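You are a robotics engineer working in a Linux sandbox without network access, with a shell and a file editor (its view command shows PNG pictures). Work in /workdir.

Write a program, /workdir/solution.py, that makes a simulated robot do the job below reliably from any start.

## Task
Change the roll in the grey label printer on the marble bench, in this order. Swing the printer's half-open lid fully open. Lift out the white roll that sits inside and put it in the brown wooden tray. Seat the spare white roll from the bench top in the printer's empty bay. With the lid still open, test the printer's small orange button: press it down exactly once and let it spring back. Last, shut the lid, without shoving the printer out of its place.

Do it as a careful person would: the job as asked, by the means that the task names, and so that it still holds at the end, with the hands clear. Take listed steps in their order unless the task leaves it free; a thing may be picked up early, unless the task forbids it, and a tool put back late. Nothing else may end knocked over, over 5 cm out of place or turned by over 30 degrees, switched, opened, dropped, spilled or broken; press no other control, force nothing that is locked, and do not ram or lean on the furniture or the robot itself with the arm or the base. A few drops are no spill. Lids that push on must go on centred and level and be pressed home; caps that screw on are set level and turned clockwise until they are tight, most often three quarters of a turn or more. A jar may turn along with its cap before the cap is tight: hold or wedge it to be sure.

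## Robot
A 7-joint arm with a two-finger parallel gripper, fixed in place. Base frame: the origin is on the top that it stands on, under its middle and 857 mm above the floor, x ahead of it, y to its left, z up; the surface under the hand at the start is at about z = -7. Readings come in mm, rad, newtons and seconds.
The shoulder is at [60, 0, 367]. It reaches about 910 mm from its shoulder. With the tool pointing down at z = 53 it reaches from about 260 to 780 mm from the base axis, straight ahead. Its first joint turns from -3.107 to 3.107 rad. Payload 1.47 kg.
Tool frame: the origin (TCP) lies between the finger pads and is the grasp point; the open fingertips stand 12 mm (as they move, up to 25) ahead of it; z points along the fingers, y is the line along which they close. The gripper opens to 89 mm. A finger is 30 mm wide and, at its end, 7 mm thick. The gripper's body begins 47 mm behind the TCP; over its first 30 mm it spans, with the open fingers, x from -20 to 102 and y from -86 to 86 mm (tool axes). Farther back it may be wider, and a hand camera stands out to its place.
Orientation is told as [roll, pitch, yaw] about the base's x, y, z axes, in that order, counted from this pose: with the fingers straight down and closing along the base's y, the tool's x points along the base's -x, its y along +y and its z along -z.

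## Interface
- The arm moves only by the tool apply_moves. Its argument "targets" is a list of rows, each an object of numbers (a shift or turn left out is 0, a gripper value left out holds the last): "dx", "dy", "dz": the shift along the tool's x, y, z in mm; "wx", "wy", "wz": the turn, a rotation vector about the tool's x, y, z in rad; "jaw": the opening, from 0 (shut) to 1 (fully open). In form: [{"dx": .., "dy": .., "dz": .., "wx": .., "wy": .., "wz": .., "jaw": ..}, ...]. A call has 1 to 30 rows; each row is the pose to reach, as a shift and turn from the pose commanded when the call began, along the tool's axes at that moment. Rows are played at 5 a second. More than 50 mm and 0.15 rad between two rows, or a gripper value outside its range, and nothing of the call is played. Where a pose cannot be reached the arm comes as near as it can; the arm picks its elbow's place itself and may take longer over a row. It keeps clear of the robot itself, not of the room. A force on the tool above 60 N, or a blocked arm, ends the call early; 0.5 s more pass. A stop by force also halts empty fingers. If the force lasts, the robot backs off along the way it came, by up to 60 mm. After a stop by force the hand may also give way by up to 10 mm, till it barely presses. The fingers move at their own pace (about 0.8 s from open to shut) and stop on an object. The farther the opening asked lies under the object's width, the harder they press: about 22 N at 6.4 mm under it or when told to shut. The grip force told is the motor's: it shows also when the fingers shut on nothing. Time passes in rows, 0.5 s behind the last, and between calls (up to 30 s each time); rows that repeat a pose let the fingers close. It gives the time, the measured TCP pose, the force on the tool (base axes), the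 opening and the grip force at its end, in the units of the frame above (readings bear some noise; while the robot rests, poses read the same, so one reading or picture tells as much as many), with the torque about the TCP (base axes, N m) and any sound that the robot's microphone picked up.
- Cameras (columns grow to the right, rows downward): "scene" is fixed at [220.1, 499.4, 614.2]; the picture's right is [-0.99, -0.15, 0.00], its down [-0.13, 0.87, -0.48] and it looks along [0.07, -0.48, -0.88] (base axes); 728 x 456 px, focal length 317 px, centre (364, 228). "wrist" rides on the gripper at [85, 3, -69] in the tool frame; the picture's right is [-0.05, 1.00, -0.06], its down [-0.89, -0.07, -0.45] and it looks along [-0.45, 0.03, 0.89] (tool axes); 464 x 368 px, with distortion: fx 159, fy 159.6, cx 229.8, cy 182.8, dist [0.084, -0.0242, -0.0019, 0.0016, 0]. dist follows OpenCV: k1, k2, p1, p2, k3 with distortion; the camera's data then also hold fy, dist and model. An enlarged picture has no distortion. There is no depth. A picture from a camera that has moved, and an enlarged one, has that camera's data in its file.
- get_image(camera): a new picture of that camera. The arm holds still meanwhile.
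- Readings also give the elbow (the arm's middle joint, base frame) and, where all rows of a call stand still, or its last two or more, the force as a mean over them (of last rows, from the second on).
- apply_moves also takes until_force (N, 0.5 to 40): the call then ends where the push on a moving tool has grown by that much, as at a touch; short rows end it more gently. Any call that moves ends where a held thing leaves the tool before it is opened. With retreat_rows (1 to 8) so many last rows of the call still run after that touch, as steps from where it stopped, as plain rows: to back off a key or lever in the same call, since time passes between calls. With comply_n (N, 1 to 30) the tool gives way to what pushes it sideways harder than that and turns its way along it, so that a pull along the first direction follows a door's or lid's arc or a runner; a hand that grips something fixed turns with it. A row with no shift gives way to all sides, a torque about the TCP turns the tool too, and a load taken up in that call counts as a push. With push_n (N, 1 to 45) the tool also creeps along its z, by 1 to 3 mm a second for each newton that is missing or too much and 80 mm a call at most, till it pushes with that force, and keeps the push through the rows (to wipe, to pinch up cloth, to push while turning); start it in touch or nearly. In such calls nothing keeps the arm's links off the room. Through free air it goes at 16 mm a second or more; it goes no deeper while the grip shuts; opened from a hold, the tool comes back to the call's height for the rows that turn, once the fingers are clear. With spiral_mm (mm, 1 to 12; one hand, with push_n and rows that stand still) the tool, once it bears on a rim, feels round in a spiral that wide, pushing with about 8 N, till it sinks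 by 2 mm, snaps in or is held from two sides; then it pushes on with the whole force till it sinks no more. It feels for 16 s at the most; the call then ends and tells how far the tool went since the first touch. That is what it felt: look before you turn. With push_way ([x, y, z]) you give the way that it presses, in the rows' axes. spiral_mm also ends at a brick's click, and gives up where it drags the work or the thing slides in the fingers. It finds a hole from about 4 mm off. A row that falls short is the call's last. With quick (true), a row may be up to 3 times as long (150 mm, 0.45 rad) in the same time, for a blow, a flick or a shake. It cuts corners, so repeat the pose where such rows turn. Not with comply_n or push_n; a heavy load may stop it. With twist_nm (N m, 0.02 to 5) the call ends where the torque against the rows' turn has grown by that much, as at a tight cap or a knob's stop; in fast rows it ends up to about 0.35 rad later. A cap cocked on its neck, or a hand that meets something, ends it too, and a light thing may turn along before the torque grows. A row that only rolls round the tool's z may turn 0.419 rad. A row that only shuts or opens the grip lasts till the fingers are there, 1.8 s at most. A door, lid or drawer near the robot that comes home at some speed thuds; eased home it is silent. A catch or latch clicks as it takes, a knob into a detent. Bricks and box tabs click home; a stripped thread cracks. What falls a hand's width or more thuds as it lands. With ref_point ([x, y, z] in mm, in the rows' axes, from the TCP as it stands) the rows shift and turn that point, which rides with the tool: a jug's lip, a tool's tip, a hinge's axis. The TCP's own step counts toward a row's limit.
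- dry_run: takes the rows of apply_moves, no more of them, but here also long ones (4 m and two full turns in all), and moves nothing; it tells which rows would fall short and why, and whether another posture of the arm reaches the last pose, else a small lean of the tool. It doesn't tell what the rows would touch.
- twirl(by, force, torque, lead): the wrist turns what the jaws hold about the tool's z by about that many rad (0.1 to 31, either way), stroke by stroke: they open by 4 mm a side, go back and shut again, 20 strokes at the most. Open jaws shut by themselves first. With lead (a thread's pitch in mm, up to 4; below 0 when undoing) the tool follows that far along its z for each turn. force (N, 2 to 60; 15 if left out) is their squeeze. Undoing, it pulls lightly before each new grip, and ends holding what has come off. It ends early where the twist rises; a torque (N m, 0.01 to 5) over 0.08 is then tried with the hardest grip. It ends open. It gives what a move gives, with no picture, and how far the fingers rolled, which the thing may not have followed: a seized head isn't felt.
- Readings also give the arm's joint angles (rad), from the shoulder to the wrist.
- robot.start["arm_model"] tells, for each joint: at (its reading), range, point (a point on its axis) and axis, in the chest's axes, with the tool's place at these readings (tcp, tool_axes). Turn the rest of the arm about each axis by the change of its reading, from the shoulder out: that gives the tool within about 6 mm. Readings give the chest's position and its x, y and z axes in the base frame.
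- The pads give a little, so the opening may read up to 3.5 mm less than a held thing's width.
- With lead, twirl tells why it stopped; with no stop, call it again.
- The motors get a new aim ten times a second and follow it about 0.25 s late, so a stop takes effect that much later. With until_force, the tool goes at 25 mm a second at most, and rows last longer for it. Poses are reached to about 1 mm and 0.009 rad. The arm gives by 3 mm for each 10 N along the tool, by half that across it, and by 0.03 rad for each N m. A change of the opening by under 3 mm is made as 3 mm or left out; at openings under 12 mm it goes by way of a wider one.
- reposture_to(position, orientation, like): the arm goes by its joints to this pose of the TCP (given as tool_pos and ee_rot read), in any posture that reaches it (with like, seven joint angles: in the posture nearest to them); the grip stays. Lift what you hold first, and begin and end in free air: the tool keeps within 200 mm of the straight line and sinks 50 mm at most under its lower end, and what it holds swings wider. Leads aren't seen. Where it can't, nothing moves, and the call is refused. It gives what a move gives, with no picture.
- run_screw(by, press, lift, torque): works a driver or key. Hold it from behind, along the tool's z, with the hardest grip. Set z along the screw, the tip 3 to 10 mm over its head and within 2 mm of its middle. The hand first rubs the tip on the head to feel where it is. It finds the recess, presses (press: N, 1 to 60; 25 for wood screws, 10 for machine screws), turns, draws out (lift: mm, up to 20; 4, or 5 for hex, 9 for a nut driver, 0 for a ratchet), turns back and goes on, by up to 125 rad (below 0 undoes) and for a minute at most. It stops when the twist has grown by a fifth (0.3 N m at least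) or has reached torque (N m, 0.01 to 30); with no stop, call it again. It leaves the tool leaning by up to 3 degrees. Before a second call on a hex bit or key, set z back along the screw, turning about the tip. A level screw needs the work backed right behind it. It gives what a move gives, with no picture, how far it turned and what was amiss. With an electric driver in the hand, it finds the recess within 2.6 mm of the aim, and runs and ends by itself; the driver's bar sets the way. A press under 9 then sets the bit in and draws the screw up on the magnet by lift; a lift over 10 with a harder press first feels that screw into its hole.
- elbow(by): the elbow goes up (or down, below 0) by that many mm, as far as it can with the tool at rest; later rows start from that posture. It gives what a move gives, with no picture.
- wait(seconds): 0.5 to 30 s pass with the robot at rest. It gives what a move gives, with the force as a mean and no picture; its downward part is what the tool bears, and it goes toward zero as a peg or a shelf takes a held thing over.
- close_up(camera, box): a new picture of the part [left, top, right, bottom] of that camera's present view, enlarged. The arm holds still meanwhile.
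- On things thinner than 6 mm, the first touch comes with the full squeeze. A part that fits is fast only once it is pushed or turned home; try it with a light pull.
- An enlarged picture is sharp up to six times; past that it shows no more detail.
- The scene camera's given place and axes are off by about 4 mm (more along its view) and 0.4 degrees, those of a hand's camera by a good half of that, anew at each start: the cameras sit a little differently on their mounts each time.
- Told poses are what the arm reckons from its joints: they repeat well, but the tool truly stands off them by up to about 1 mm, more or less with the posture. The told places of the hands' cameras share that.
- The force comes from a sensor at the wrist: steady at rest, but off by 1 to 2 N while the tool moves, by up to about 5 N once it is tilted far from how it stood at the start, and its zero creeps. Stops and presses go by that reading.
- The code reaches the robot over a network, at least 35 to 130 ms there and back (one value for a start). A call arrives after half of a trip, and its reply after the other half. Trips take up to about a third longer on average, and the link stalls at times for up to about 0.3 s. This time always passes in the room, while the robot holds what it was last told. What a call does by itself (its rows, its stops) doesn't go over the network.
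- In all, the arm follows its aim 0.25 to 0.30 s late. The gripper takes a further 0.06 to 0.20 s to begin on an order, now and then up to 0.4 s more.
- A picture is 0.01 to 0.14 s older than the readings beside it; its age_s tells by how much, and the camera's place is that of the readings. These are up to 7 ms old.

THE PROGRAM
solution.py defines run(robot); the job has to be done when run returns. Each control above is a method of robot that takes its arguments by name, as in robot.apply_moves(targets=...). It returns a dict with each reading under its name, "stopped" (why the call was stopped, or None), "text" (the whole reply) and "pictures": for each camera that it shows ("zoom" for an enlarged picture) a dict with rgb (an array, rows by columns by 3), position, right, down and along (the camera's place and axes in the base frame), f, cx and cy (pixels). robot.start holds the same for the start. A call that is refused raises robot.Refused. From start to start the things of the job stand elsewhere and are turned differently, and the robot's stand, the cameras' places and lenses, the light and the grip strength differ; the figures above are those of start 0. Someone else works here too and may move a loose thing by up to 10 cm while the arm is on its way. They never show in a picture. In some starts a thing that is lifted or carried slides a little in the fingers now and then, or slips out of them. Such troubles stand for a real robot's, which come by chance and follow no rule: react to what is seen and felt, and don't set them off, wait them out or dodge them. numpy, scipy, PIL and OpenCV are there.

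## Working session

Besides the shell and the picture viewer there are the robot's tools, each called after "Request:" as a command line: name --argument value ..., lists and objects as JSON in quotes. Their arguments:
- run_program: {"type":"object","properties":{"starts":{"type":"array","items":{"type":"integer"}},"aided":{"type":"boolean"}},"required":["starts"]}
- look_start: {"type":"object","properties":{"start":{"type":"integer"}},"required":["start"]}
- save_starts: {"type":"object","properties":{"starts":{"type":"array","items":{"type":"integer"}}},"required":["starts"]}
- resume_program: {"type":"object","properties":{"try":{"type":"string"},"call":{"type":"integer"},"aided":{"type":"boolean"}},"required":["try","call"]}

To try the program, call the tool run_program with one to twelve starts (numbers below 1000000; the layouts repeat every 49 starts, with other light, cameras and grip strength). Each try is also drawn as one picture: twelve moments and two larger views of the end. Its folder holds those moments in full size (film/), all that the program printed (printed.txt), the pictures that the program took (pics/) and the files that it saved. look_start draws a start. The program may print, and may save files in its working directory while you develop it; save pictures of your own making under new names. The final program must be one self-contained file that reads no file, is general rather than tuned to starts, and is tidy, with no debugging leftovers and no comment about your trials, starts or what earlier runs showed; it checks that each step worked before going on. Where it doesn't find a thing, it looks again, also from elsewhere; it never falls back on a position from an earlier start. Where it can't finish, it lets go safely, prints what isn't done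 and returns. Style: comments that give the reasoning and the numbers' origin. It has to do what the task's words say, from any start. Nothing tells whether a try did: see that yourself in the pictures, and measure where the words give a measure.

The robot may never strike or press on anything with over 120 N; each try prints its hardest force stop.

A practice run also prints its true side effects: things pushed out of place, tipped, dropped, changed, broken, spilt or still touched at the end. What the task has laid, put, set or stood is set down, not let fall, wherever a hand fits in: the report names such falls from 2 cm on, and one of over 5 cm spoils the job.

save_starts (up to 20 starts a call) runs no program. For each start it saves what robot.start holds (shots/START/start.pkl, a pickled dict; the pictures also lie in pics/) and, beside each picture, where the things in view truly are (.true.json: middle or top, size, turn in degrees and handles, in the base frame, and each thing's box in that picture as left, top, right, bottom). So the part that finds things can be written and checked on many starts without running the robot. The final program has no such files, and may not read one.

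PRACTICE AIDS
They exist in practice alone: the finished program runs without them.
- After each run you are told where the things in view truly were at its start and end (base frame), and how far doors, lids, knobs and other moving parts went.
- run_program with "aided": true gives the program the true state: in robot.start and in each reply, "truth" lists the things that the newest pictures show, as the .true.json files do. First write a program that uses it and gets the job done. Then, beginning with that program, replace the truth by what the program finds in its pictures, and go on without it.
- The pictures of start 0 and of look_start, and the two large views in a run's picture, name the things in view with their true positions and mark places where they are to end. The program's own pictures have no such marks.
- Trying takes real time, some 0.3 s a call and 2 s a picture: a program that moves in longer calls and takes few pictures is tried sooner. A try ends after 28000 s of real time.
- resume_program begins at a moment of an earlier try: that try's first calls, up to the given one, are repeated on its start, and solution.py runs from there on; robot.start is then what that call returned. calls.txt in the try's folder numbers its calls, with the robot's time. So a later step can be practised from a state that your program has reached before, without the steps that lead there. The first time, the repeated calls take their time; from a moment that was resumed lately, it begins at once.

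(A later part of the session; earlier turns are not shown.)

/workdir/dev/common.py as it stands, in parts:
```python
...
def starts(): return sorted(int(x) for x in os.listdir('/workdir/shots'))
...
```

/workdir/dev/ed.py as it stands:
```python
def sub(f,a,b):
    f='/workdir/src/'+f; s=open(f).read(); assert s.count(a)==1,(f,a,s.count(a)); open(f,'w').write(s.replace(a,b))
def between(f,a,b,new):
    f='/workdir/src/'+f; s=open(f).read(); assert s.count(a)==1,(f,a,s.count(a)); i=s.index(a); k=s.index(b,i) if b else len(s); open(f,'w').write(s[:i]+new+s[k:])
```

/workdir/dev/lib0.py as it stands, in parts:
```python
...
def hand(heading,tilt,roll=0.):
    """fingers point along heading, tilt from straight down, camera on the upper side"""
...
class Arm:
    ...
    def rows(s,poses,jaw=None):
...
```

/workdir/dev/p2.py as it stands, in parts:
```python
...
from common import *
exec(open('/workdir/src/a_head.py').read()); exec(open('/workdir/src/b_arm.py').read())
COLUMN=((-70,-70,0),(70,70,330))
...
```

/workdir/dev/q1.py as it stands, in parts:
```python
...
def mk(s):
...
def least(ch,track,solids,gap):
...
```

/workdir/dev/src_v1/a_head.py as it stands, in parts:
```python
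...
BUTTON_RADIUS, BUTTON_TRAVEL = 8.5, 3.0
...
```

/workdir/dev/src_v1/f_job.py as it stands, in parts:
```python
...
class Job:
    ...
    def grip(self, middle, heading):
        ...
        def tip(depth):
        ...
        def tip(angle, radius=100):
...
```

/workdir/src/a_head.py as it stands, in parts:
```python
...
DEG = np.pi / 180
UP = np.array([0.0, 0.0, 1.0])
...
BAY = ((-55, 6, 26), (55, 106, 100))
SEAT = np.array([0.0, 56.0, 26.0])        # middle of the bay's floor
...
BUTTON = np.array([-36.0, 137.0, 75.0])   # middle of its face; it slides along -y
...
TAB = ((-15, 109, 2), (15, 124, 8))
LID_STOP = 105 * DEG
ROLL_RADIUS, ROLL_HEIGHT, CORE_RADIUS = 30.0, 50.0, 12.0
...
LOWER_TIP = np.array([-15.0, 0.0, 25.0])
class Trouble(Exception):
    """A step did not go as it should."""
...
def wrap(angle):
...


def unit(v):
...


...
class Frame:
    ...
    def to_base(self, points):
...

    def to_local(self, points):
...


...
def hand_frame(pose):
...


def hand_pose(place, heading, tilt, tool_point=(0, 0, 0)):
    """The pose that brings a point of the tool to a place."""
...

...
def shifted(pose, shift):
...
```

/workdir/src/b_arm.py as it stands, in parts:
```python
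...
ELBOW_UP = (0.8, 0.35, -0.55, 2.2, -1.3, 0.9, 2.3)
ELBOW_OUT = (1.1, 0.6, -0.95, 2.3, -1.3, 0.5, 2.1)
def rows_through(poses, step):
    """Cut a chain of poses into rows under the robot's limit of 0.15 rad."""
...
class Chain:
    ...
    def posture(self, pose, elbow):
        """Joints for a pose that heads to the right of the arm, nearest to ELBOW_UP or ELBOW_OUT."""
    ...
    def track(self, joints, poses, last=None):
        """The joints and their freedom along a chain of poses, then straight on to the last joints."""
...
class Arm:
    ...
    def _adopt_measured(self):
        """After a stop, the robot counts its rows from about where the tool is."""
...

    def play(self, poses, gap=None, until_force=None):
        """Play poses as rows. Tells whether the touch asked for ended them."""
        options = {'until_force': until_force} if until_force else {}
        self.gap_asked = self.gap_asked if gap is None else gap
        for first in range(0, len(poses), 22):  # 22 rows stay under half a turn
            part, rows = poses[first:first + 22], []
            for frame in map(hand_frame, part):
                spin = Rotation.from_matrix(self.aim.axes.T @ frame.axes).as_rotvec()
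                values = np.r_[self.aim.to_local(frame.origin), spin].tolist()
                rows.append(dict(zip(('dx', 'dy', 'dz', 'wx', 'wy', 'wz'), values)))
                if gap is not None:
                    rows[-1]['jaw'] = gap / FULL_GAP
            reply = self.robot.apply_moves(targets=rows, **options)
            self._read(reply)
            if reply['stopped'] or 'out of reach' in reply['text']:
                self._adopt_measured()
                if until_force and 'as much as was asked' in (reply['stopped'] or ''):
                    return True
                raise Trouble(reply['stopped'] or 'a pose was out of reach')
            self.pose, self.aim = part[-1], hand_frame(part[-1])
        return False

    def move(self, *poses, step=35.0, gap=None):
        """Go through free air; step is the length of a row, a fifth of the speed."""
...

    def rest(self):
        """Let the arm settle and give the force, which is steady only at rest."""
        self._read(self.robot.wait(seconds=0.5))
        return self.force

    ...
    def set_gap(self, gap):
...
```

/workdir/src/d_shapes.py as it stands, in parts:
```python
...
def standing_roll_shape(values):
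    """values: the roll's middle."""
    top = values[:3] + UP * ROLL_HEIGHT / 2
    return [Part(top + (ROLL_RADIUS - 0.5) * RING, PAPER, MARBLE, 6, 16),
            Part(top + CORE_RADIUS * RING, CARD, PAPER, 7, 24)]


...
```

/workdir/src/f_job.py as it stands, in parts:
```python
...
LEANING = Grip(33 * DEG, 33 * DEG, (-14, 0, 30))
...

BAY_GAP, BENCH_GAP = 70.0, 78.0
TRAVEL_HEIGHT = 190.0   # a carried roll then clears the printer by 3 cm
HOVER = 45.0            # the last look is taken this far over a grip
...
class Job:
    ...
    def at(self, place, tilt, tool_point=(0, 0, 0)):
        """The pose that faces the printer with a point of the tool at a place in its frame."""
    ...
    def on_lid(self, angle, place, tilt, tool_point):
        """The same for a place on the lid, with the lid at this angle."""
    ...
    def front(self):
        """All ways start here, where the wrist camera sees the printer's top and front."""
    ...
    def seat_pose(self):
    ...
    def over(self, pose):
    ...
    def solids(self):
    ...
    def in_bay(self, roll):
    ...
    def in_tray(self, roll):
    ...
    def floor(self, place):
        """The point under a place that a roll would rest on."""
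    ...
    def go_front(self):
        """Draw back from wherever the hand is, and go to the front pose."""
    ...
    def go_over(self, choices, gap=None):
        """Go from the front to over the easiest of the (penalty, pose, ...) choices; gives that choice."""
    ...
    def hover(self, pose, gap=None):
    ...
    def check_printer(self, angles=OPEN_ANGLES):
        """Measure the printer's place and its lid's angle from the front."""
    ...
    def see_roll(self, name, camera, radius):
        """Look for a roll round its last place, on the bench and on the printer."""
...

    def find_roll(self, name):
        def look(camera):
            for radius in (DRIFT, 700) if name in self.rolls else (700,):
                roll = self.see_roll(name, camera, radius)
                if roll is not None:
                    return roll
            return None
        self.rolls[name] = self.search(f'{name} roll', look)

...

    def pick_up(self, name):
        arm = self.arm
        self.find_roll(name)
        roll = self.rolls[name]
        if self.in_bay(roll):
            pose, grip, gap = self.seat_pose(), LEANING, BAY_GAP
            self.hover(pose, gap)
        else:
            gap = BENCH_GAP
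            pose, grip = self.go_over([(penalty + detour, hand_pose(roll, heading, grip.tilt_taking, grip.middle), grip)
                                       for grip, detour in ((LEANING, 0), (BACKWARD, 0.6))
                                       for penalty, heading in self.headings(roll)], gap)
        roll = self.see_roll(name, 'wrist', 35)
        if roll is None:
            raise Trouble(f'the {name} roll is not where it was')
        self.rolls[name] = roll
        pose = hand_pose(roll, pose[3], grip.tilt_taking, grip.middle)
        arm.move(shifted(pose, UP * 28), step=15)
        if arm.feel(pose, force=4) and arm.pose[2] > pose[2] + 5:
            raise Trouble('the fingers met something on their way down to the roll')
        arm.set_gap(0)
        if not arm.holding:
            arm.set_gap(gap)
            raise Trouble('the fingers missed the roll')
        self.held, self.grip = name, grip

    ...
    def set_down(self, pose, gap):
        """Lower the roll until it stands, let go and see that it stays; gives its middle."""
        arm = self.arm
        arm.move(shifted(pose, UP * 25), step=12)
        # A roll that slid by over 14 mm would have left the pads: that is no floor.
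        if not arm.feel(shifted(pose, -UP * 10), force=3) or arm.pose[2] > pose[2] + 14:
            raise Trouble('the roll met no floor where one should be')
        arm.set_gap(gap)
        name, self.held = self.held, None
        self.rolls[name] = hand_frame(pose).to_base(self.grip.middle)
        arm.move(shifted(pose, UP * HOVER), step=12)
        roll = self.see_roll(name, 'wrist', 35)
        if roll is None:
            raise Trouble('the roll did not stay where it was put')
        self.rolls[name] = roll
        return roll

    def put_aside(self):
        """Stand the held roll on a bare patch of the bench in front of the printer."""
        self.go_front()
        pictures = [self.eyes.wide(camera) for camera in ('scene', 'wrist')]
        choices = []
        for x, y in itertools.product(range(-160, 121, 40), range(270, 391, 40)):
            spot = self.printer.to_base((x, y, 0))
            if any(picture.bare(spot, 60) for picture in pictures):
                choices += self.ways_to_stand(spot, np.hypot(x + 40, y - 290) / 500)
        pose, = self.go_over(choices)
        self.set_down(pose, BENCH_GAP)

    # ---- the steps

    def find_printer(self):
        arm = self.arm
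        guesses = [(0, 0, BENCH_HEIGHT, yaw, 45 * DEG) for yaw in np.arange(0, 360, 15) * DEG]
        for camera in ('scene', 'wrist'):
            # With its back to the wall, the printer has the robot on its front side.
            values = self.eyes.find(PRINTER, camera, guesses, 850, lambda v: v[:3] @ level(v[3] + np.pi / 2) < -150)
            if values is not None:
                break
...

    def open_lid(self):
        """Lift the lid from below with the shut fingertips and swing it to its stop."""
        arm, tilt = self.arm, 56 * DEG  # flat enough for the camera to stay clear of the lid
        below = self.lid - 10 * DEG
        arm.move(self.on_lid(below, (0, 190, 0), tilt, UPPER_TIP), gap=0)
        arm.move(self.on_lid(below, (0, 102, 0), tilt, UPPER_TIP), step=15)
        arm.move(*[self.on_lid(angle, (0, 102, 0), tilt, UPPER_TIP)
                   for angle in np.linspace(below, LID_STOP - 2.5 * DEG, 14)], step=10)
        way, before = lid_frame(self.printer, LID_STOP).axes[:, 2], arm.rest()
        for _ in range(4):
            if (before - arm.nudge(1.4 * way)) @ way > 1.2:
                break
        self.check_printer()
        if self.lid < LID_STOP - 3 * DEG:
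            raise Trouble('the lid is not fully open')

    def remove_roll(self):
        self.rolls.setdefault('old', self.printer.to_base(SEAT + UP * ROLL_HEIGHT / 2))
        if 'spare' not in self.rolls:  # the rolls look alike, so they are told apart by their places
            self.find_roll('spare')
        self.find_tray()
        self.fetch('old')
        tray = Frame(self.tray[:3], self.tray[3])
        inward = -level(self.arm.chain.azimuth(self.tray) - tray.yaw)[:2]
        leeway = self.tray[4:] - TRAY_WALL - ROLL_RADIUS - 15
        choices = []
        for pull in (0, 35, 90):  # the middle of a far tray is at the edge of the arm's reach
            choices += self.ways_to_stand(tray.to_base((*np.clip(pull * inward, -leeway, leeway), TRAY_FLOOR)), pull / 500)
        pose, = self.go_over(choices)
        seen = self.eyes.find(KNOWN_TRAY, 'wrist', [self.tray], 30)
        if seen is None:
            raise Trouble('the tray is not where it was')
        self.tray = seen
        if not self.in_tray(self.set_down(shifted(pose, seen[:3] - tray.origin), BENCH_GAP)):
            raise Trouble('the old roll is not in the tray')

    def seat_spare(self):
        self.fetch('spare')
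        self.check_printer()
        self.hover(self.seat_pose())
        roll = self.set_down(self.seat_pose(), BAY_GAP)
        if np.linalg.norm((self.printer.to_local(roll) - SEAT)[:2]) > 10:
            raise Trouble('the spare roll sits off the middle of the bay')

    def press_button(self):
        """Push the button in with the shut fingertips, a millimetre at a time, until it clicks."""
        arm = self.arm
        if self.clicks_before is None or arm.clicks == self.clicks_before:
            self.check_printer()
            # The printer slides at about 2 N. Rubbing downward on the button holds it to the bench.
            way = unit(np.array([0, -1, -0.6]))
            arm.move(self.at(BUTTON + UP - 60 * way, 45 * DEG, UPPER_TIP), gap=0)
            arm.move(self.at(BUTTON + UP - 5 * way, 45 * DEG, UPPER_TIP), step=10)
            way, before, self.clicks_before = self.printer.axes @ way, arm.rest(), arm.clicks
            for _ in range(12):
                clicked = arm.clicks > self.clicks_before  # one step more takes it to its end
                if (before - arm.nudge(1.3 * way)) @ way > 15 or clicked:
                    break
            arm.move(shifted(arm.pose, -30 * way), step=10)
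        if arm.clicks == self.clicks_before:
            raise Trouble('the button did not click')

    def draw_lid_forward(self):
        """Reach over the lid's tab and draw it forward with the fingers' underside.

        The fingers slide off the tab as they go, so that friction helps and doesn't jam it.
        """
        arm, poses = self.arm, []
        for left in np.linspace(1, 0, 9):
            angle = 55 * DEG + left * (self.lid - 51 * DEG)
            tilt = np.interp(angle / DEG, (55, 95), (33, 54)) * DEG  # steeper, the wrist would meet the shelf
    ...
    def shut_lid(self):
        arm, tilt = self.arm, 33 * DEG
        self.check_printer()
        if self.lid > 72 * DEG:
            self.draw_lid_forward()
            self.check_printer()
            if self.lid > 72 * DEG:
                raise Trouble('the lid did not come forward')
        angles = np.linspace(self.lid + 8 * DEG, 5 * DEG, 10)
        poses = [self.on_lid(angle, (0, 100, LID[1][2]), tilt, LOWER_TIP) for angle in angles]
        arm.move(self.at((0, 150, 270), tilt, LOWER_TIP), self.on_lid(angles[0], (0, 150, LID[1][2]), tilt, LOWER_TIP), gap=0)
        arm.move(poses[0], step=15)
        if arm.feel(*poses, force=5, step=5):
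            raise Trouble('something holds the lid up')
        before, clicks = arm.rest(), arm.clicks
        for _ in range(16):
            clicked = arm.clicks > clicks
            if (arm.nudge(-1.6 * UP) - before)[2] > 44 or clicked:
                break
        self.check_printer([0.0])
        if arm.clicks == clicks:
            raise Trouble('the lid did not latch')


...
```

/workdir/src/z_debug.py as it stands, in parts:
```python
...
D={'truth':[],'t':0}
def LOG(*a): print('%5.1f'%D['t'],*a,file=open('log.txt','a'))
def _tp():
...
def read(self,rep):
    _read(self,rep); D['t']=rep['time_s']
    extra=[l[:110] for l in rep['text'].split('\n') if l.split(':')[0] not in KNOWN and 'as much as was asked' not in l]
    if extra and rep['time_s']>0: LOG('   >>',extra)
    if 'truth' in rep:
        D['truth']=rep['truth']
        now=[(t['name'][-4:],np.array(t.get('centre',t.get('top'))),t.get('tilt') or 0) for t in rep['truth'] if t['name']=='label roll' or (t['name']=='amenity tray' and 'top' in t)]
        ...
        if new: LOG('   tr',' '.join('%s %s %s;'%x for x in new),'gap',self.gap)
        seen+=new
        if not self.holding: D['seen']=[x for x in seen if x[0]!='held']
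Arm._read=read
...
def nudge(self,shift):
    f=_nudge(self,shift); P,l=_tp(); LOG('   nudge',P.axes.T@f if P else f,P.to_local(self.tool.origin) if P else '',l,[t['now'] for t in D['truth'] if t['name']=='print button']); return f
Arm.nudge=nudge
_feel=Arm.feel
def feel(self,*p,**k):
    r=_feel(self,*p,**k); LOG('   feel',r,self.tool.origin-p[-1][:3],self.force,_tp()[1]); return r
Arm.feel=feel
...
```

Request:
resume_program --try "013_start34" --call 148 --aided true

```text
start 34: the program ran to its end; ended at 206 s after 46 calls; force stops 0; side effects: none; picture: runs/014_start34/film.png
truly, at the start (base frame, mm): label printer lid middle [173.0, -525.0, 143.0], turned to 52.3 degrees (shut 0.0, open 105.0); label roll middle [189.0, -505.0, 43.0], turned 141.0 degrees; amenity tray top [747.0, -438.0, -1.0], turned -41.0 degrees; label roll middle [218.0, -58.0, 17.0], turned -91.0 degrees; label printer bay top [189.0, -505.0, 18.0], turned 141.0 degrees; print button middle [210.0, -422.0, 67.0], slid to -0.0 (shut 0.0, open 3.0); toothpaste tube middle [-29.0, -496.0, 532.0], turned 122.0 degrees; label printer middle [214.0, -474.0, 42.0], turned 141.0 degrees; toothpaste tube middle [-81.0, -456.0, 532.0], turned 142.0 degrees; toothpaste tube middle [-66.0, -547.0, 532.0], turned 130.0 degrees
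truly, at the end (base frame, mm): label printer lid middle [155.0, -549.0, 152.0], turned to 89.0 degrees (shut 0.0, open 105.0); label roll middle [749.0, -439.0, 24.0], turned -142.0 degrees; amenity tray top [747.0, -438.0, -1.0], turned -41.0 degrees; label roll middle [193.0, -502.0, 43.0], turned -102.0 degrees; label printer plug middle [42.0, -705.0, 162.0], turned 141.0 degrees; label printer cord middle [109.0, -633.0, 41.0]; label printer middle [218.0, -469.0, 42.0], turned 141.0 degrees; toothbrush charger plug middle [167.0, -805.0, 162.0], turned 141.0 degrees; mini lotion bottle middle [259.0, -720.0, 513.0], turned 117.0 degrees; toothpaste tube middle [-29.0, -496.0, 532.0], turned 122.0 degrees; toothbrush charger middle [274.0, -711.0, 23.0], turned 141.0 degrees; mini lotion bottle middle [213.0, -775.0, 513.0], turned 138.0 degrees; toothpaste tube middle [-66.0, -547.0, 532.0], turned 130.0 degrees; toothbrush charger cord middle [198.0, -791.0, 29.0]; mini lotion bottle middle [302.0, -758.0, 513.0], turned 142.0 degrees; mini lotion bottle middle [259.0, -813.0, 513.0], turned 161.0 degrees
truly, parts that move: label printer lid turns from 0 (shut) to 105 (open) degrees: 52.3 at the start, 52.3 to 105 on the way, 89 at the end; print button slides from 0 (shut) to 3 (open) mm: -0 at the start, -0 to 2.4 on the way, -0 at the end; spares drawer slides from 0 (shut) to 336 (open) mm: 0 at the start, 0 to 0 on the way, 0 at the end; steriliser box start button slides from 0 (shut) to 3 (open) mm: -0 at the start, -0 to -0 on the way, -0 at the end; battery drawer slides from 0 (shut) to 336 (open) mm: 0 at the start, 0 to 0 on the way, 0 at the end; travel drawer slides from 0 (shut) to 336 (open) mm: 0 at the start, 0 to 0 on the way, 0 at the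 end
0 [0. 0. 0.] 105.0 [-1.8  0.1  0.6] tab in tool [-16.5   0.8 -20.5]
1 [0. 0. 0.] 105.0 [-1.7 -0.1  0.6] tab in tool [-16.5   0.8 -17.2]
2 [-0.6  0.8  0. ] 103.4 [-1.9 -0.5  0.3] tab in tool [-16.9   1.3 -16.1]
3 [0.3 2.8 0. ] 102.1 [-1.5 -0.8  0.7] tab in tool [-17.5   0.3 -16.5]
4 [-0.5  2.2  0. ] 101.2 [-1.7 -0.2  0.5] tab in tool [-17.4   1.  -14. ]
5 [-0.5  2.2  0. ] 101.2 [-1.7 -0.4  1.6] tab in tool [-16.4   1.2 -10.1]
6 [-0.3  3.6  0. ] 100.7 [-1.9 -0.7  1.3] tab in tool [-16.5   1.2  -7.8]
7 [-0.9  4.4  0. ] 100.4 [-1.4 -1.1  1.8] tab in tool [-16.4   1.9  -5.2]
8 [-0.8  5.8  0. ] 99.0 [-1.5 -1.3  2.5] tab in tool [-16.9   1.6  -5.2]
9 [-0.6  7.2  0. ] 98.3 [-1.8 -0.3  0.8] tab in tool [-16.9   1.8  -4.4]
10 [-0.6  7.2  0. ] 97.9 [-1.4 -1.4  2.1] tab in tool [-16.7   1.3  -1.2]
11 [-0.6  7.2  0. ] 95.7 [-1.7 -1.   2.1] tab in tool [-16.6   1.4  -0.8]
12 [0.2 7.8 0. ] 94.2 [-1.9 -1.3  2.8] tab in tool [-16.5   1.   -0.4]
13 [-0.4  8.6  0. ] 92.6 [-2.2 -1.   1.4] tab in tool [-17.2   1.4   0.7]
14 [-0.4  8.6  0. ] 90.7 [-1.5 -0.8  1.8] tab in tool [-17.1   1.6   1.8]
15 [-0.4  8.6  0. ] 89.0 [-1.7 -1.   2.4] tab in tool [-17.1   1.2   2.9]
```

```bash
cd /workdir; cp -r src dev/src_v2; cd dev; python3 - <<'E'
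from ed import *
f='b_arm.py'
sub(f,'''    def play(self, poses, gap=None, until_force=None):
        """Play poses as rows. Tells whether the touch asked for ended them."""
        options = {'until_force': until_force} if until_force else {}
''','''    def play(self, poses, gap=None, **options):
        """Play poses as rows. Tells whether the touch asked for ended them."""
''')
sub(f,"if until_force and 'as much as was asked'","if 'as much as was asked'")
sub(f,"    def rest(self):",'''    def drag(self, shift, force):
        """Go sideways while pressing along the fingers."""
        self.play([self.pose] * 5 + rows_through([self.pose, shifted(self.pose, shift)], 2.0), push_n=force)
        self._adopt_measured()

    def rest(self):''')
sub('d_shapes.py',"ROLL_RADIUS - 0.5","ROLL_RADIUS - 0.8")
f='f_job.py'
between(f,"    def open_lid(self):","    def remove_roll",'''    def open_lid(self):
        self.swing_lid(LID_STOP + 0.5 * DEG)
        if self.lid < LID_STOP - 3 * DEG:
            raise Trouble('the lid is not fully open')

''')
sub(f,"    # ---- the steps\n",'''    # ---- handling the lid

    def swing_lid(self, goal):
        """Pinch the lid's tab by its sides and turn the hand about the hinge.

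        The printer slides at 1 to 3 N, hardly more than the lid takes, so a mere
        push could shove it; held like this, the lid keeps the hinge in its place.
        """
        arm = self.arm
        self.go_front()
        # The tilt stays between 56 and 96 degrees, to keep the wrist off the shelf and the bench.
        angles = np.linspace(self.lid, goal, int(abs(goal - self.lid) / (40 * DEG)) + 2)
        for first, last in zip(angles, angles[1:]):
            lean = max(first, last) + 56 * DEG
            # The fingers' lower corner stays 3 mm off the lid's edge, just behind the tab.
            arc, clear = ([self.on_lid(angle, (0, radius, 8), lean - angle, LOWER_TIP)
                           for angle in np.linspace(first, last, 10)] for radius in (114, 145))
            arm.move(shifted(clear[0], -40 * hand_frame(clear[0]).axes[:, 2]), clear[0], step=25, gap=TAB_GAP)
            if arm.feel(arc[0], force=3) and np.linalg.norm((arm.pose - arc[0])[:3]) > 4:
                raise Trouble("the fingers met something on their way to the lid's tab")
            try:
                arm.set_gap(0)
                if abs(arm.gap - 2 * TAB[1][0]) > 5:
                    raise Trouble("the fingers missed the lid's tab")
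                arm.move(*arc, step=10)
            finally:
                arm.set_gap(TAB_GAP)
            arm.move(clear[-1], step=15)
        self.check_printer()

    # ---- the steps
''')
sub(f,"BAY_GAP, BENCH_GAP = 70.0, 78.0","BAY_GAP, BENCH_GAP, TAB_GAP, BUTTON_GAP = 70.0, 78.0, 48.0, 43.0")
between(f,"    def press_button(self):","        angles = np.linspace(self.lid + 8",'''    def press_button(self):
        """Press the button with one finger while the other backs the wall from inside the bay."""
        arm = self.arm
        self.check_printer()
        # The jaws meet midway between that wall and the button pushed home, 9 mm off the side wall.
        place = self.printer.to_base((BUTTON[0] + 5, (BAY[1][1] + BUTTON[1] - BUTTON_TRAVEL) / 2, BUTTON[2] - 2))
        pose, = self.go_over([(0, hand_pose(place, self.printer.yaw + side, 0, (0, 0, LOWER_TIP[2])))
                              for side in (0, np.pi)], BUTTON_GAP)
        if arm.feel(pose, force=3):
            raise Trouble('the fingers met something on their way to the button')
        clicks = arm.clicks
        arm.set_gap(22)
        LOG('   pinch', arm.gap, arm.force, [t['now'] for t in D['truth'] if t['name']=='print button'])
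        arm.set_gap(BUTTON_GAP)
        arm.move(shifted(pose, UP * HOVER), step=12)
        if arm.clicks == clicks:
            raise Trouble('the button did not click')

    def shut_lid(self):
        arm, tilt = self.arm, 33 * DEG
        self.check_printer()
        if self.lid > 45 * DEG:
            self.swing_lid(35 * DEG)
            if self.lid > 45 * DEG:
                raise Trouble('the lid did not come forward')
''')
sub(f,"    def pick_up(self, name):",'''    def centre_in_bay(self, name):
        """With the hand over the bay, slide the roll there to the middle, where the fingers fit round it."""
        arm = self.arm
        for _ in range(3):
            off = (self.printer.to_local(self.rolls[name]) - SEAT) * (1, 1, 0)
            if abs(off[0]) < 4.5 and abs(off[1]) < 9:
                return
            # Pressed on its trailing half, the roll doesn't tip.
            pose = self.at(SEAT + off + 12 * unit(off) + UP * ROLL_HEIGHT, LEANING.tilt_taking, LOWER_TIP)
            arm.set_gap(0)
            arm.move(shifted(pose, UP * HOVER), shifted(pose, UP * 8), step=12)
            if arm.feel(shifted(pose, -UP * 6), force=2, step=2):
                arm.drag(-self.printer.axes @ off, 2.5)
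            self.check_printer()
            self.hover(self.seat_pose(), BAY_GAP)
            self.look_down_at(name)
        raise Trouble(f'the {name} roll sits off the middle of the bay')

    def pick_up(self, name):''')
sub(f,"    def find_roll(self, name):",'''    def look_down_at(self, name):
        """Measure the place of a roll that is right under the hand."""
        roll = self.see_roll(name, 'wrist', 35)
        if roll is None:
            raise Trouble(f'the {name} roll is not where it was')
        self.rolls[name] = roll

    def find_roll(self, name):''')
between(f,"        roll = self.see_roll(name, 'wrist', 35)\n        if roll is None:\n            raise Trouble(f'the {name} roll is not where it was')\n        self.rolls[name] = roll\n        pose","        arm.move(shifted(pose, UP * 28)",'''        self.look_down_at(name)
        roll = self.rolls[name]
        if self.in_bay(roll):
            self.centre_in_bay(name)
            # The fingers have 5 mm to the roll and as much to the walls: share what it is off.
            roll = self.printer.to_base(self.printer.to_local(self.rolls[name]) * (0.5, 1, 1))
        pose = hand_pose(self.floor(roll) + UP * ROLL_HEIGHT / 2, pose[3], grip.tilt_taking, grip.middle)
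''')
between(f,"        roll = self.see_roll(name, 'wrist', 35)\n        if roll is None:\n            raise Trouble('the roll did not","    def put_aside","        self.look_down_at(name)\n\n")
sub(f,"let go and see that it stays; gives its middle.","let go and see that it stays.")
sub(f,"""        if not self.in_tray(self.set_down(shifted(pose, seen[:3] - tray.origin), BENCH_GAP)):""","""        self.set_down(shifted(pose, seen[:3] - tray.origin), BENCH_GAP)
        if not self.in_tray(self.rolls['old']):""")
between(f,"        roll = self.set_down(self.seat_pose(), BAY_GAP)","    def press_button","        self.set_down(self.seat_pose(), BAY_GAP)\n        self.centre_in_bay('spare')\n\n")
sub('z_debug.py',"        if not self.holding: D['seen']","""        P,l=_tp()
        if P:
            P0=D.setdefault('P0',P); now=np.r_[P0.to_local(P.origin),wrap(P.yaw-P0.yaw)/DEG,l]
            if abs(now-D.get('pl',0)).max()>1.3: LOG('   pr',now,'gap',self.gap,P0.axes.T@self.force); D['pl']=now
        if not self.holding: D['seen']""")
E
cat > q6.py <<'E'
from q1 import *
for s in (0,19,34,2,27,6):
    j,sp,tr=mk(s); ch=j.arm.chain; F=j.front(); q=ch.posture(F,ELBOW_UP); S=j.solids()[:9]; out=[]
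    for a,b in ((35,70),(66,105.5)):
        lean=(b+56)*DEG; P=lambda a,r:j.on_lid(a*DEG,(0,r,8),lean-a*DEG,LOWER_TIP)
        out+=least(ch,ch.track(q,[F,P(a,145),P(a,114),P((a+b)/2,114),P(b,114),P(b,145)]),S,48)[:2]
    p=hand_pose(j.printer.to_base((-31,120,73)),j.printer.yaw,0,(0,0,25))
    print(s,*out,*least(ch,ch.track(q,[F,j.over(p),p]),S[:7]+j.solids()[9:],43)[:2])
E
python3 q6.py
```

```text
0 [  0.33   0.3  134.2   70.53] [(1, 6), (7, 16)] [ 0.29  0.28 73.03 47.78] [(4, 1), (4, 14)] [ 0.13  0.66 52.49 56.24] [(4, 1), (7, 4)]
19 [  0.34   0.38 110.14  70.53] [(1, 6), (7, 16)] [ 0.31  0.36 73.35 47.78] [(4, 1), (4, 14)] [ 0.16  0.73 41.57 56.24] [(4, 1), (7, 4)]
34 [  0.33   0.22 148.65  70.53] [(4, 1), (7, 16)] [ 0.29  0.2  72.22 47.78] [(4, 1), (4, 14)] [ 0.11  0.54 66.15 56.24] [(4, 1), (7, 4)]
2 [  0.36   0.25 102.51  70.53] [(1, 6), (7, 16)] [ 0.31  0.24 72.11 47.78] [(4, 1), (4, 14)] [ 0.13  0.51 65.28 56.24] [(4, 1), (7, 4)]
27 [  0.31   0.18 120.85  70.53] [(1, 6), (7, 16)] [ 0.27  0.17 72.36 47.78] [(4, 1), (4, 14)] [ 0.1   0.55 71.28 56.24] [(4, 1), (7, 4)]
6 [  0.33   0.32 111.32  70.53] [(1, 6), (7, 16)] [ 0.3   0.31 73.28 47.78] [(4, 1), (4, 14)] [ 0.14  0.7  48.83 56.24] [(4, 1), (7, 4)]
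```

```bash
cd /workdir/dev; cat > q6.py <<'E'
from q1 import *
R_=[]
for s in starts():
  j,sp,tr=mk(s); ch=j.arm.chain; F=j.front(); S=j.solids()[:9]; out=[]
  for e in (ELBOW_UP,ELBOW_OUT):
    q=ch.posture(F,e)
    for a,b in ((35,75),(66,105.5)):
        lean=(b+50)*DEG; P=lambda a,r:j.on_lid(a*DEG,(0,r,8),lean-a*DEG,LOWER_TIP)
        out.append(least(ch,ch.track(q,[F,P(a,145),P(a,114),P((a+b)/2,114),P(b,114),P(b,145)]),S,48)[0])
    p=hand_pose(j.printer.to_base((-31,120,73)),j.printer.yaw,0,(0,0,25))
    out.append(least(ch,ch.track(q,[F,j.at((-10,200,190),0),j.over(p),p]),S[:7]+j.solids()[9:],43)[0])
  R_.append(out)
print(np.min(R_,0))
E
python3 q6.py
```

```text
[[ 0.27  0.14 84.97 57.65]
 [ 0.24  0.19 49.11 46.15]
 [ 0.29  0.67 39.91 56.24]
 [ 0.21  0.2  17.99 57.65]
 [ 0.22  0.19 32.91 46.15]
 [ 0.19  0.66 47.03 56.24]]
```

```bash
cd /workdir && cat build.sh && wc -l src/*.py && cat src/a_head.py src/b_arm.py
```

```text
#!/bin/bash
cd /workdir/src; python3 - "$@" <<'PY'
import sys
fs=['a_head','b_arm','c_eyes','d_shapes','e_look','f_job']+(['z_debug'] if len(sys.argv)>1 else [])
open('/workdir/solution.py','w').write('\n\n\n'.join(open(f+'.py').read().strip('\n') for f in fs)+'\n')
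PY
python3 -c "exec(open('/workdir/solution.py').read())"
  131 src/a_head.py
   93 src/aided.py
  201 src/b_arm.py
  189 src/c_eyes.py
   61 src/d_shapes.py
   61 src/e_look.py
  412 src/f_job.py
   66 src/z_debug.py
 1214 total
"""Change the roll in the label printer, test its button and shut its lid.

Units are mm, rad and N. The printer's frame has its origin on the bench under
the middle of the lid's hinge, x along the hinge, y toward the front and z up.
A hand pose is (x, y, z, heading, tilt): the fingers close along a level line
and lean from straight down toward the heading by the tilt, the camera on top.
"""
import collections
import functools
import itertools

import cv2
import numpy as np
from scipy import ndimage
from scipy.spatial.transform import Rotation

DEG = np.pi / 180
UP = np.array([0.0, 0.0, 1.0])

# The printer's shape, measured in close-ups; boxes are (low corner, high corner).
BODY = ((-60, 0, 4), (60, 131, 100))
FOOT = ((-59, 0, 4), (59, 191, 22))
BAY = ((-55, 6, 26), (55, 106, 100))
SEAT = np.array([0.0, 56.0, 26.0])        # middle of the bay's floor
DISPLAY = ((-9.5, 131, 65), (46, 131, 84.5))
BUTTON = np.array([-36.0, 137.0, 75.0])   # middle of its face; it slides along -y
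BUTTON_RADIUS = 8.5
HINGE = np.array([0.0, 0.0, 102.0])
LID = ((-59, 1, 0), (59, 111, 12))        # counted from the hinge, with the lid shut
TAB = ((-15, 109, 2), (15, 124, 8))
LID_STOP = 105 * DEG
ROLL_RADIUS, ROLL_HEIGHT, CORE_RADIUS = 30.0, 50.0, 12.0
TRAY_FLOOR, TRAY_RIM, TRAY_WALL = 6.0, 25.0, 12.0
TRAY_HALF = (128.0, 85.0)                 # a first guess, as trays differ by some percent
BENCH_HEIGHT = -5.0                       # likewise: the robot stands on the bench, give or take

# The printer stands with its back to a wall with sockets, under a loaded shelf
# whose front edge is about over the hinge (printer's frame).
WALL = ((-2000, -600, 0), (2000, -165, 2000))
SHELF = ((-2000, -600, 455), (2000, -12, 483))
GOODS = ((-2000, -600, 483), (2000, -50, 610))
BENCH = ((-2000, -600, -100), (2000, 2000, 0))
# The robot's own stand and first link (base frame), as the scene camera shows them.
PLATE = ((-140, -132, 75), (140, 220, 100))
POLE = ((-142, 128, 100), (-70, 200, 1500))
COLUMN = ((-5, -65, 100), (125, 65, 330))

FULL_GAP = 89.0
FINGERS_DOWN = np.diag([-1.0, 1.0, -1.0])  # the tool's axes where ee_rot reads zero
# The two edges of the shut fingertips in the tool's frame: 30 wide, 25 ahead.
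UPPER_TIP = np.array([15.0, 0.0, 25.0])
LOWER_TIP = np.array([-15.0, 0.0, 25.0])


class Trouble(Exception):
    """A step did not go as it should."""


# ---------------------------------------------------------------- geometry

def turn(axis, angle):
    """The matrix of a turn about 'x', 'y' or 'z'."""
    return cv2.Rodrigues(np.eye(3)['xyz'.index(axis)] * angle)[0]


def wrap(angle):
    return (angle + np.pi) % (2 * np.pi) - np.pi


def unit(v):
    return v / np.linalg.norm(v, axis=-1, keepdims=True)


def level(heading):
    return np.array([np.cos(heading), np.sin(heading), 0.0])


def corners(box):
    return np.array(list(itertools.product(*zip(*box))), float)


def ring(count):
    """Level unit vectors all round."""
    return np.array([level(a) for a in np.arange(count) * 2 * np.pi / count])


class Frame:
    """A place and a set of axes, given in the base frame."""

    def __init__(self, origin=(0, 0, 0), yaw=0.0, axes=None):
        self.origin = np.array(origin, float)
        self.yaw = yaw
        self.axes = turn('z', yaw) if axes is None else axes

    def to_base(self, points):
        return self.origin + np.asarray(points, float) @ self.axes.T

    def to_local(self, points):
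        return (np.asarray(points, float) - self.origin) @ self.axes


def lid_frame(printer, angle):
    return Frame(printer.to_base(HINGE), axes=printer.axes @ turn('x', angle))


def hand_frame(pose):
    axes = turn('z', pose[3]) @ turn('y', -pose[4]) @ np.diag([1.0, -1.0, -1.0])
    return Frame(pose[:3], axes=axes)


def hand_pose(place, heading, tilt, tool_point=(0, 0, 0)):
    """The pose that brings a point of the tool to a place."""
    pose = np.array([0, 0, 0, heading, tilt], float)
    pose[:3] = place - hand_frame(pose).to_base(tool_point)
    return pose


def finger_length(gap):
    """The fingers swing on 55 mm links, from 12 mm ahead of the TCP when open to 25 when shut."""
    return np.sqrt(55 ** 2 - (gap / 2 - 9) ** 2) - 30


def shifted(pose, shift):
    return pose + np.r_[shift, 0, 0]


def box_distance(points, frame, box):
    local = frame.to_local(points)
    return np.linalg.norm(local - np.clip(local, *box), axis=-1)


# ---------------------------------------------------------------- the arm

# Two postures with the hand in front of the printer; joint 1 counts from the hand's
# azimuth. With the elbow out, the hand gets close to the base without a singularity.
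ELBOW_UP = (0.8, 0.35, -0.55, 2.2, -1.3, 0.9, 2.3)
ELBOW_OUT = (1.1, 0.6, -0.95, 2.3, -1.3, 0.5, 2.1)


def rows_through(poses, step):
    """Cut a chain of poses into rows under the robot's limit of 0.15 rad."""
    rows = []
    for a, b in zip(poses, poses[1:]):
        way = np.r_[(b - a)[:3], wrap((b - a)[3:])]
        count = int(np.ceil(max(np.linalg.norm(way[:3]) / step, np.linalg.norm(way[3:]) / 0.13) - 1e-6))
        rows += [a + way * (k + 1) / count for k in range(count)]
    return rows or [poses[-1]]


def hand_balls(gap):
    """Balls (x, y, z, radius) in the tool's frame that cover the hand."""
    tip = finger_length(gap)
    side = [(8, gap / 2 + 4, tip - 6, 8), (-8, gap / 2 + 4, tip - 6, 8),      # fingertip
            (0, gap / 2 + 2, tip - 26, 15), (0, gap / 2 + 18, tip - 56, 17),  # finger
            (0, gap / 4 + 50, -62, 16), (0, 30, -70, 26), (0, 16, -115, 40)]  # knuckle, body
    middle = [(88, 0, -72, 28), (55, 0, -105, 20),                            # camera, stalk
              (-32, 0, -92, 22), (-32, 0, -115, 22), (0, 0, -165, 56), (0, 0, -240, 50)]
    return np.array(side + [(x, -y, z, r) for x, y, z, r in side] + middle, float)


class Chain:
    """The arm's kinematics, to foresee where its links go."""

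    def __init__(self, start):
        model, chest = start['arm_model'], np.array(start['chest position'])
        self.rest = np.array(model['at'])
        self.low, self.high = np.array(model['range']).T
        self.points = np.array(model['point']) + chest
        self.axes = unit(np.array(model['axis']))
        self.tool = Frame(model['tcp'] + chest, axes=np.array(model['tool_axes']).T)
        self.shoulder = self.points[1]

    def forward(self, joints):
        """The tool's frame, and a point and the direction of each joint's axis."""
        turns = Rotation.from_rotvec(self.axes * (joints - self.rest)[:, None]).as_matrix()
        rot, shift, points, axes = np.eye(3), np.zeros(3), [], []
        for point, axis, own in zip(self.points, self.axes, turns):
            points.append(rot @ point + shift)
            axes.append(rot @ axis)
            shift = shift + rot @ (point - own @ point)
            rot = rot @ own
        tool = Frame(rot @ self.tool.origin + shift, axes=rot @ self.tool.axes)
        return tool, np.array(points), np.array(axes)

    def follow(self, joints, goal, rounds=3):
        """Go to a nearby tool frame with the least joint motion, as the robot does.

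        Gives the joints and their freedom: 0 at a singular posture or a miss.
        """
        lever = 300.0  # mm that count as much as a radian
        for _ in range(rounds):
            tool, points, axes = self.forward(joints)
            miss = np.r_[(goal.origin - tool.origin) / lever,
                         np.cross(tool.axes.T, goal.axes.T).sum(0) / 2]
            slope = np.vstack([np.cross(axes, tool.origin - points).T / lever, axes.T])
            joints = joints + slope.T @ np.linalg.solve(slope @ slope.T + 1e-3 * np.eye(6), miss)
        return joints, np.linalg.svd(slope)[1][-1] * (lever * np.linalg.norm(miss) < 1.5)

    def balls(self, joints, hand):
        """Balls that cover elbow and forearm, which sticks out 133 mm beside the wrist, and the hand's."""
        tool, points, axes = self.forward(joints)
        elbow, wrist, ahead, side = points[3], points[5], axes[4], -axes[5]
        links = [(*wrist, 48), (*(wrist + 85 * side), 48), (*(wrist + 80 * side - 70 * ahead), 45),
                 (*(wrist + 40 * side - 140 * ahead), 50), (*(wrist - 210 * ahead), 50),
                 (*(wrist - 280 * ahead), 55), (*elbow, 80)]
        return np.array(links), np.c_[tool.to_base(hand[:, :3]), hand[:, 3]]

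    def azimuth(self, place):
        return np.arctan2(place[1] - self.shoulder[1], place[0] - self.shoulder[0])

    def posture(self, pose, elbow):
        """Joints for a pose that heads to the right of the arm, nearest to ELBOW_UP or ELBOW_OUT."""
        return self.follow(elbow + np.eye(7)[0] * self.azimuth(pose), hand_frame(pose), 15)[0]

    def track(self, joints, poses, last=None):
        """The joints and their freedom along a chain of poses, then straight on to the last joints."""
        for pose in rows_through(poses, 35.0):
            joints, freedom = self.follow(joints, hand_frame(pose))
            yield joints, freedom
        if last is not None:
            yield from ((between, 1.0) for between in np.linspace(joints, last, 15))

    def strain(self, track, solids, gap, bound=np.inf):
        """How near a track comes to singular postures, joint ends and solids.

        Gives 0 for an easy one and over 1 for one that is too tight; stops counting at bound.
        """
        easy = np.array([0.25, 0.4, 50, 20])  # freedom, rad to a joint's end, mm round arm and hand
        tight = np.array([0.1, 0.04, 12, 3])
        hand, least, cost = hand_balls(gap), easy, 0.0
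        for joints, freedom in track:
            room = [min((box_distance(balls[:, :3], *solid) - balls[:, 3]).min() for solid in solids)
                    for balls in self.balls(joints, hand)]
            least = np.minimum(least, [freedom, np.minimum(joints - self.low, self.high - joints).min(), *room])
            cost = (((easy - least) / (easy - tight)) ** 3).sum()
            if cost > bound:
                break
        return cost


class Arm:
    """Moves the hand to poses in the base frame and keeps the latest readings."""

    def __init__(self, robot):
        self.robot = robot
        self.chain = Chain(robot.start)
        self.clicks, self.gap_asked = 0, FULL_GAP
        self._read(robot.start)
        self._adopt_measured()

    def _read(self, reply):
        axes = Rotation.from_euler('xyz', reply['ee_rot']).as_matrix() @ FINGERS_DOWN
        self.tool = Frame(reply['tool_pos'], axes=axes)
        self.joints = np.array(reply['joint angles'])
        self.force = np.array(reply.get('mean force', reply['contact_force']))
        self.gap = reply['finger_gap']
        self.clicks += str(reply.get('heard', '')).count('click')

    @property
    def holding(self):
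        return self.gap_asked == 0 and ROLL_HEIGHT - 6 < self.gap < 2 * ROLL_RADIUS + 5

    def _adopt_measured(self):
        """After a stop, the robot counts its rows from about where the tool is."""
        axes = self.tool.axes
        self.aim = self.tool
        self.pose = np.r_[self.tool.origin, np.arctan2(axes[0, 1], -axes[1, 1]),
                          np.arctan2(axes[2, 0], -axes[2, 2])]

    def play(self, poses, gap=None, **options):
        """Play poses as rows. Tells whether the touch asked for ended them."""
        self.gap_asked = self.gap_asked if gap is None else gap
        for first in range(0, len(poses), 22):  # 22 rows stay under half a turn
            part, rows = poses[first:first + 22], []
            for frame in map(hand_frame, part):
                spin = Rotation.from_matrix(self.aim.axes.T @ frame.axes).as_rotvec()
                values = np.r_[self.aim.to_local(frame.origin), spin].tolist()
                rows.append(dict(zip(('dx', 'dy', 'dz', 'wx', 'wy', 'wz'), values)))
                if gap is not None:
                    rows[-1]['jaw'] = gap / FULL_GAP
            reply = self.robot.apply_moves(targets=rows, **options)
            self._read(reply)
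            if reply['stopped'] or 'out of reach' in reply['text']:
                self._adopt_measured()
                if 'as much as was asked' in (reply['stopped'] or ''):
                    return True
                raise Trouble(reply['stopped'] or 'a pose was out of reach')
            self.pose, self.aim = part[-1], hand_frame(part[-1])
        return False

    def move(self, *poses, step=35.0, gap=None):
        """Go through free air; step is the length of a row, a fifth of the speed."""
        self.play(rows_through([self.pose, *poses], step), gap)
        # Unloaded, the tool stands at its aim: that wears off what a stop left over.
        slack = Rotation.from_matrix(self.tool.axes @ self.aim.axes.T).as_rotvec()
        self.aim = Frame((self.aim.origin + self.tool.origin) / 2,
                         axes=Rotation.from_rotvec(slack / 2).as_matrix() @ self.aim.axes)

    def feel(self, *poses, force, step=4.0):
        """Go slowly until the push on the tool has grown by force; tells if it did."""
        return self.play(rows_through([self.pose, *poses], step), until_force=force)

    def drag(self, shift, force):
        """Go sideways while pressing along the fingers."""
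        self.play([self.pose] * 5 + rows_through([self.pose, shifted(self.pose, shift)], 2.0), push_n=force)
        self._adopt_measured()

    def rest(self):
        """Let the arm settle and give the force, which is steady only at rest."""
        self._read(self.robot.wait(seconds=0.5))
        return self.force

    def nudge(self, shift):
        """Make a small step and give the force after it."""
        self.play([shifted(self.pose, shift)])
        return self.rest()

    def set_gap(self, gap):
        self.play([self.pose] * 3, gap)

    def take_posture(self, pose, elbow=ELBOW_UP):
        """Go to a pose by the joints, which also undoes the elbow's drift."""
        joints = self.chain.posture(pose, elbow)
        if np.abs(joints - self.joints).max() > 0.2:
            angles = Rotation.from_matrix(hand_frame(pose).axes @ FINGERS_DOWN).as_euler('xyz')
            reply = self.robot.reposture_to(position=pose[:3].tolist(), orientation=angles.tolist(),
                                            like=joints.tolist())
            self._read(reply)
            self._adopt_measured()
            if reply['stopped']:
                raise Trouble(reply['stopped'])
        self.move(pose)
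```

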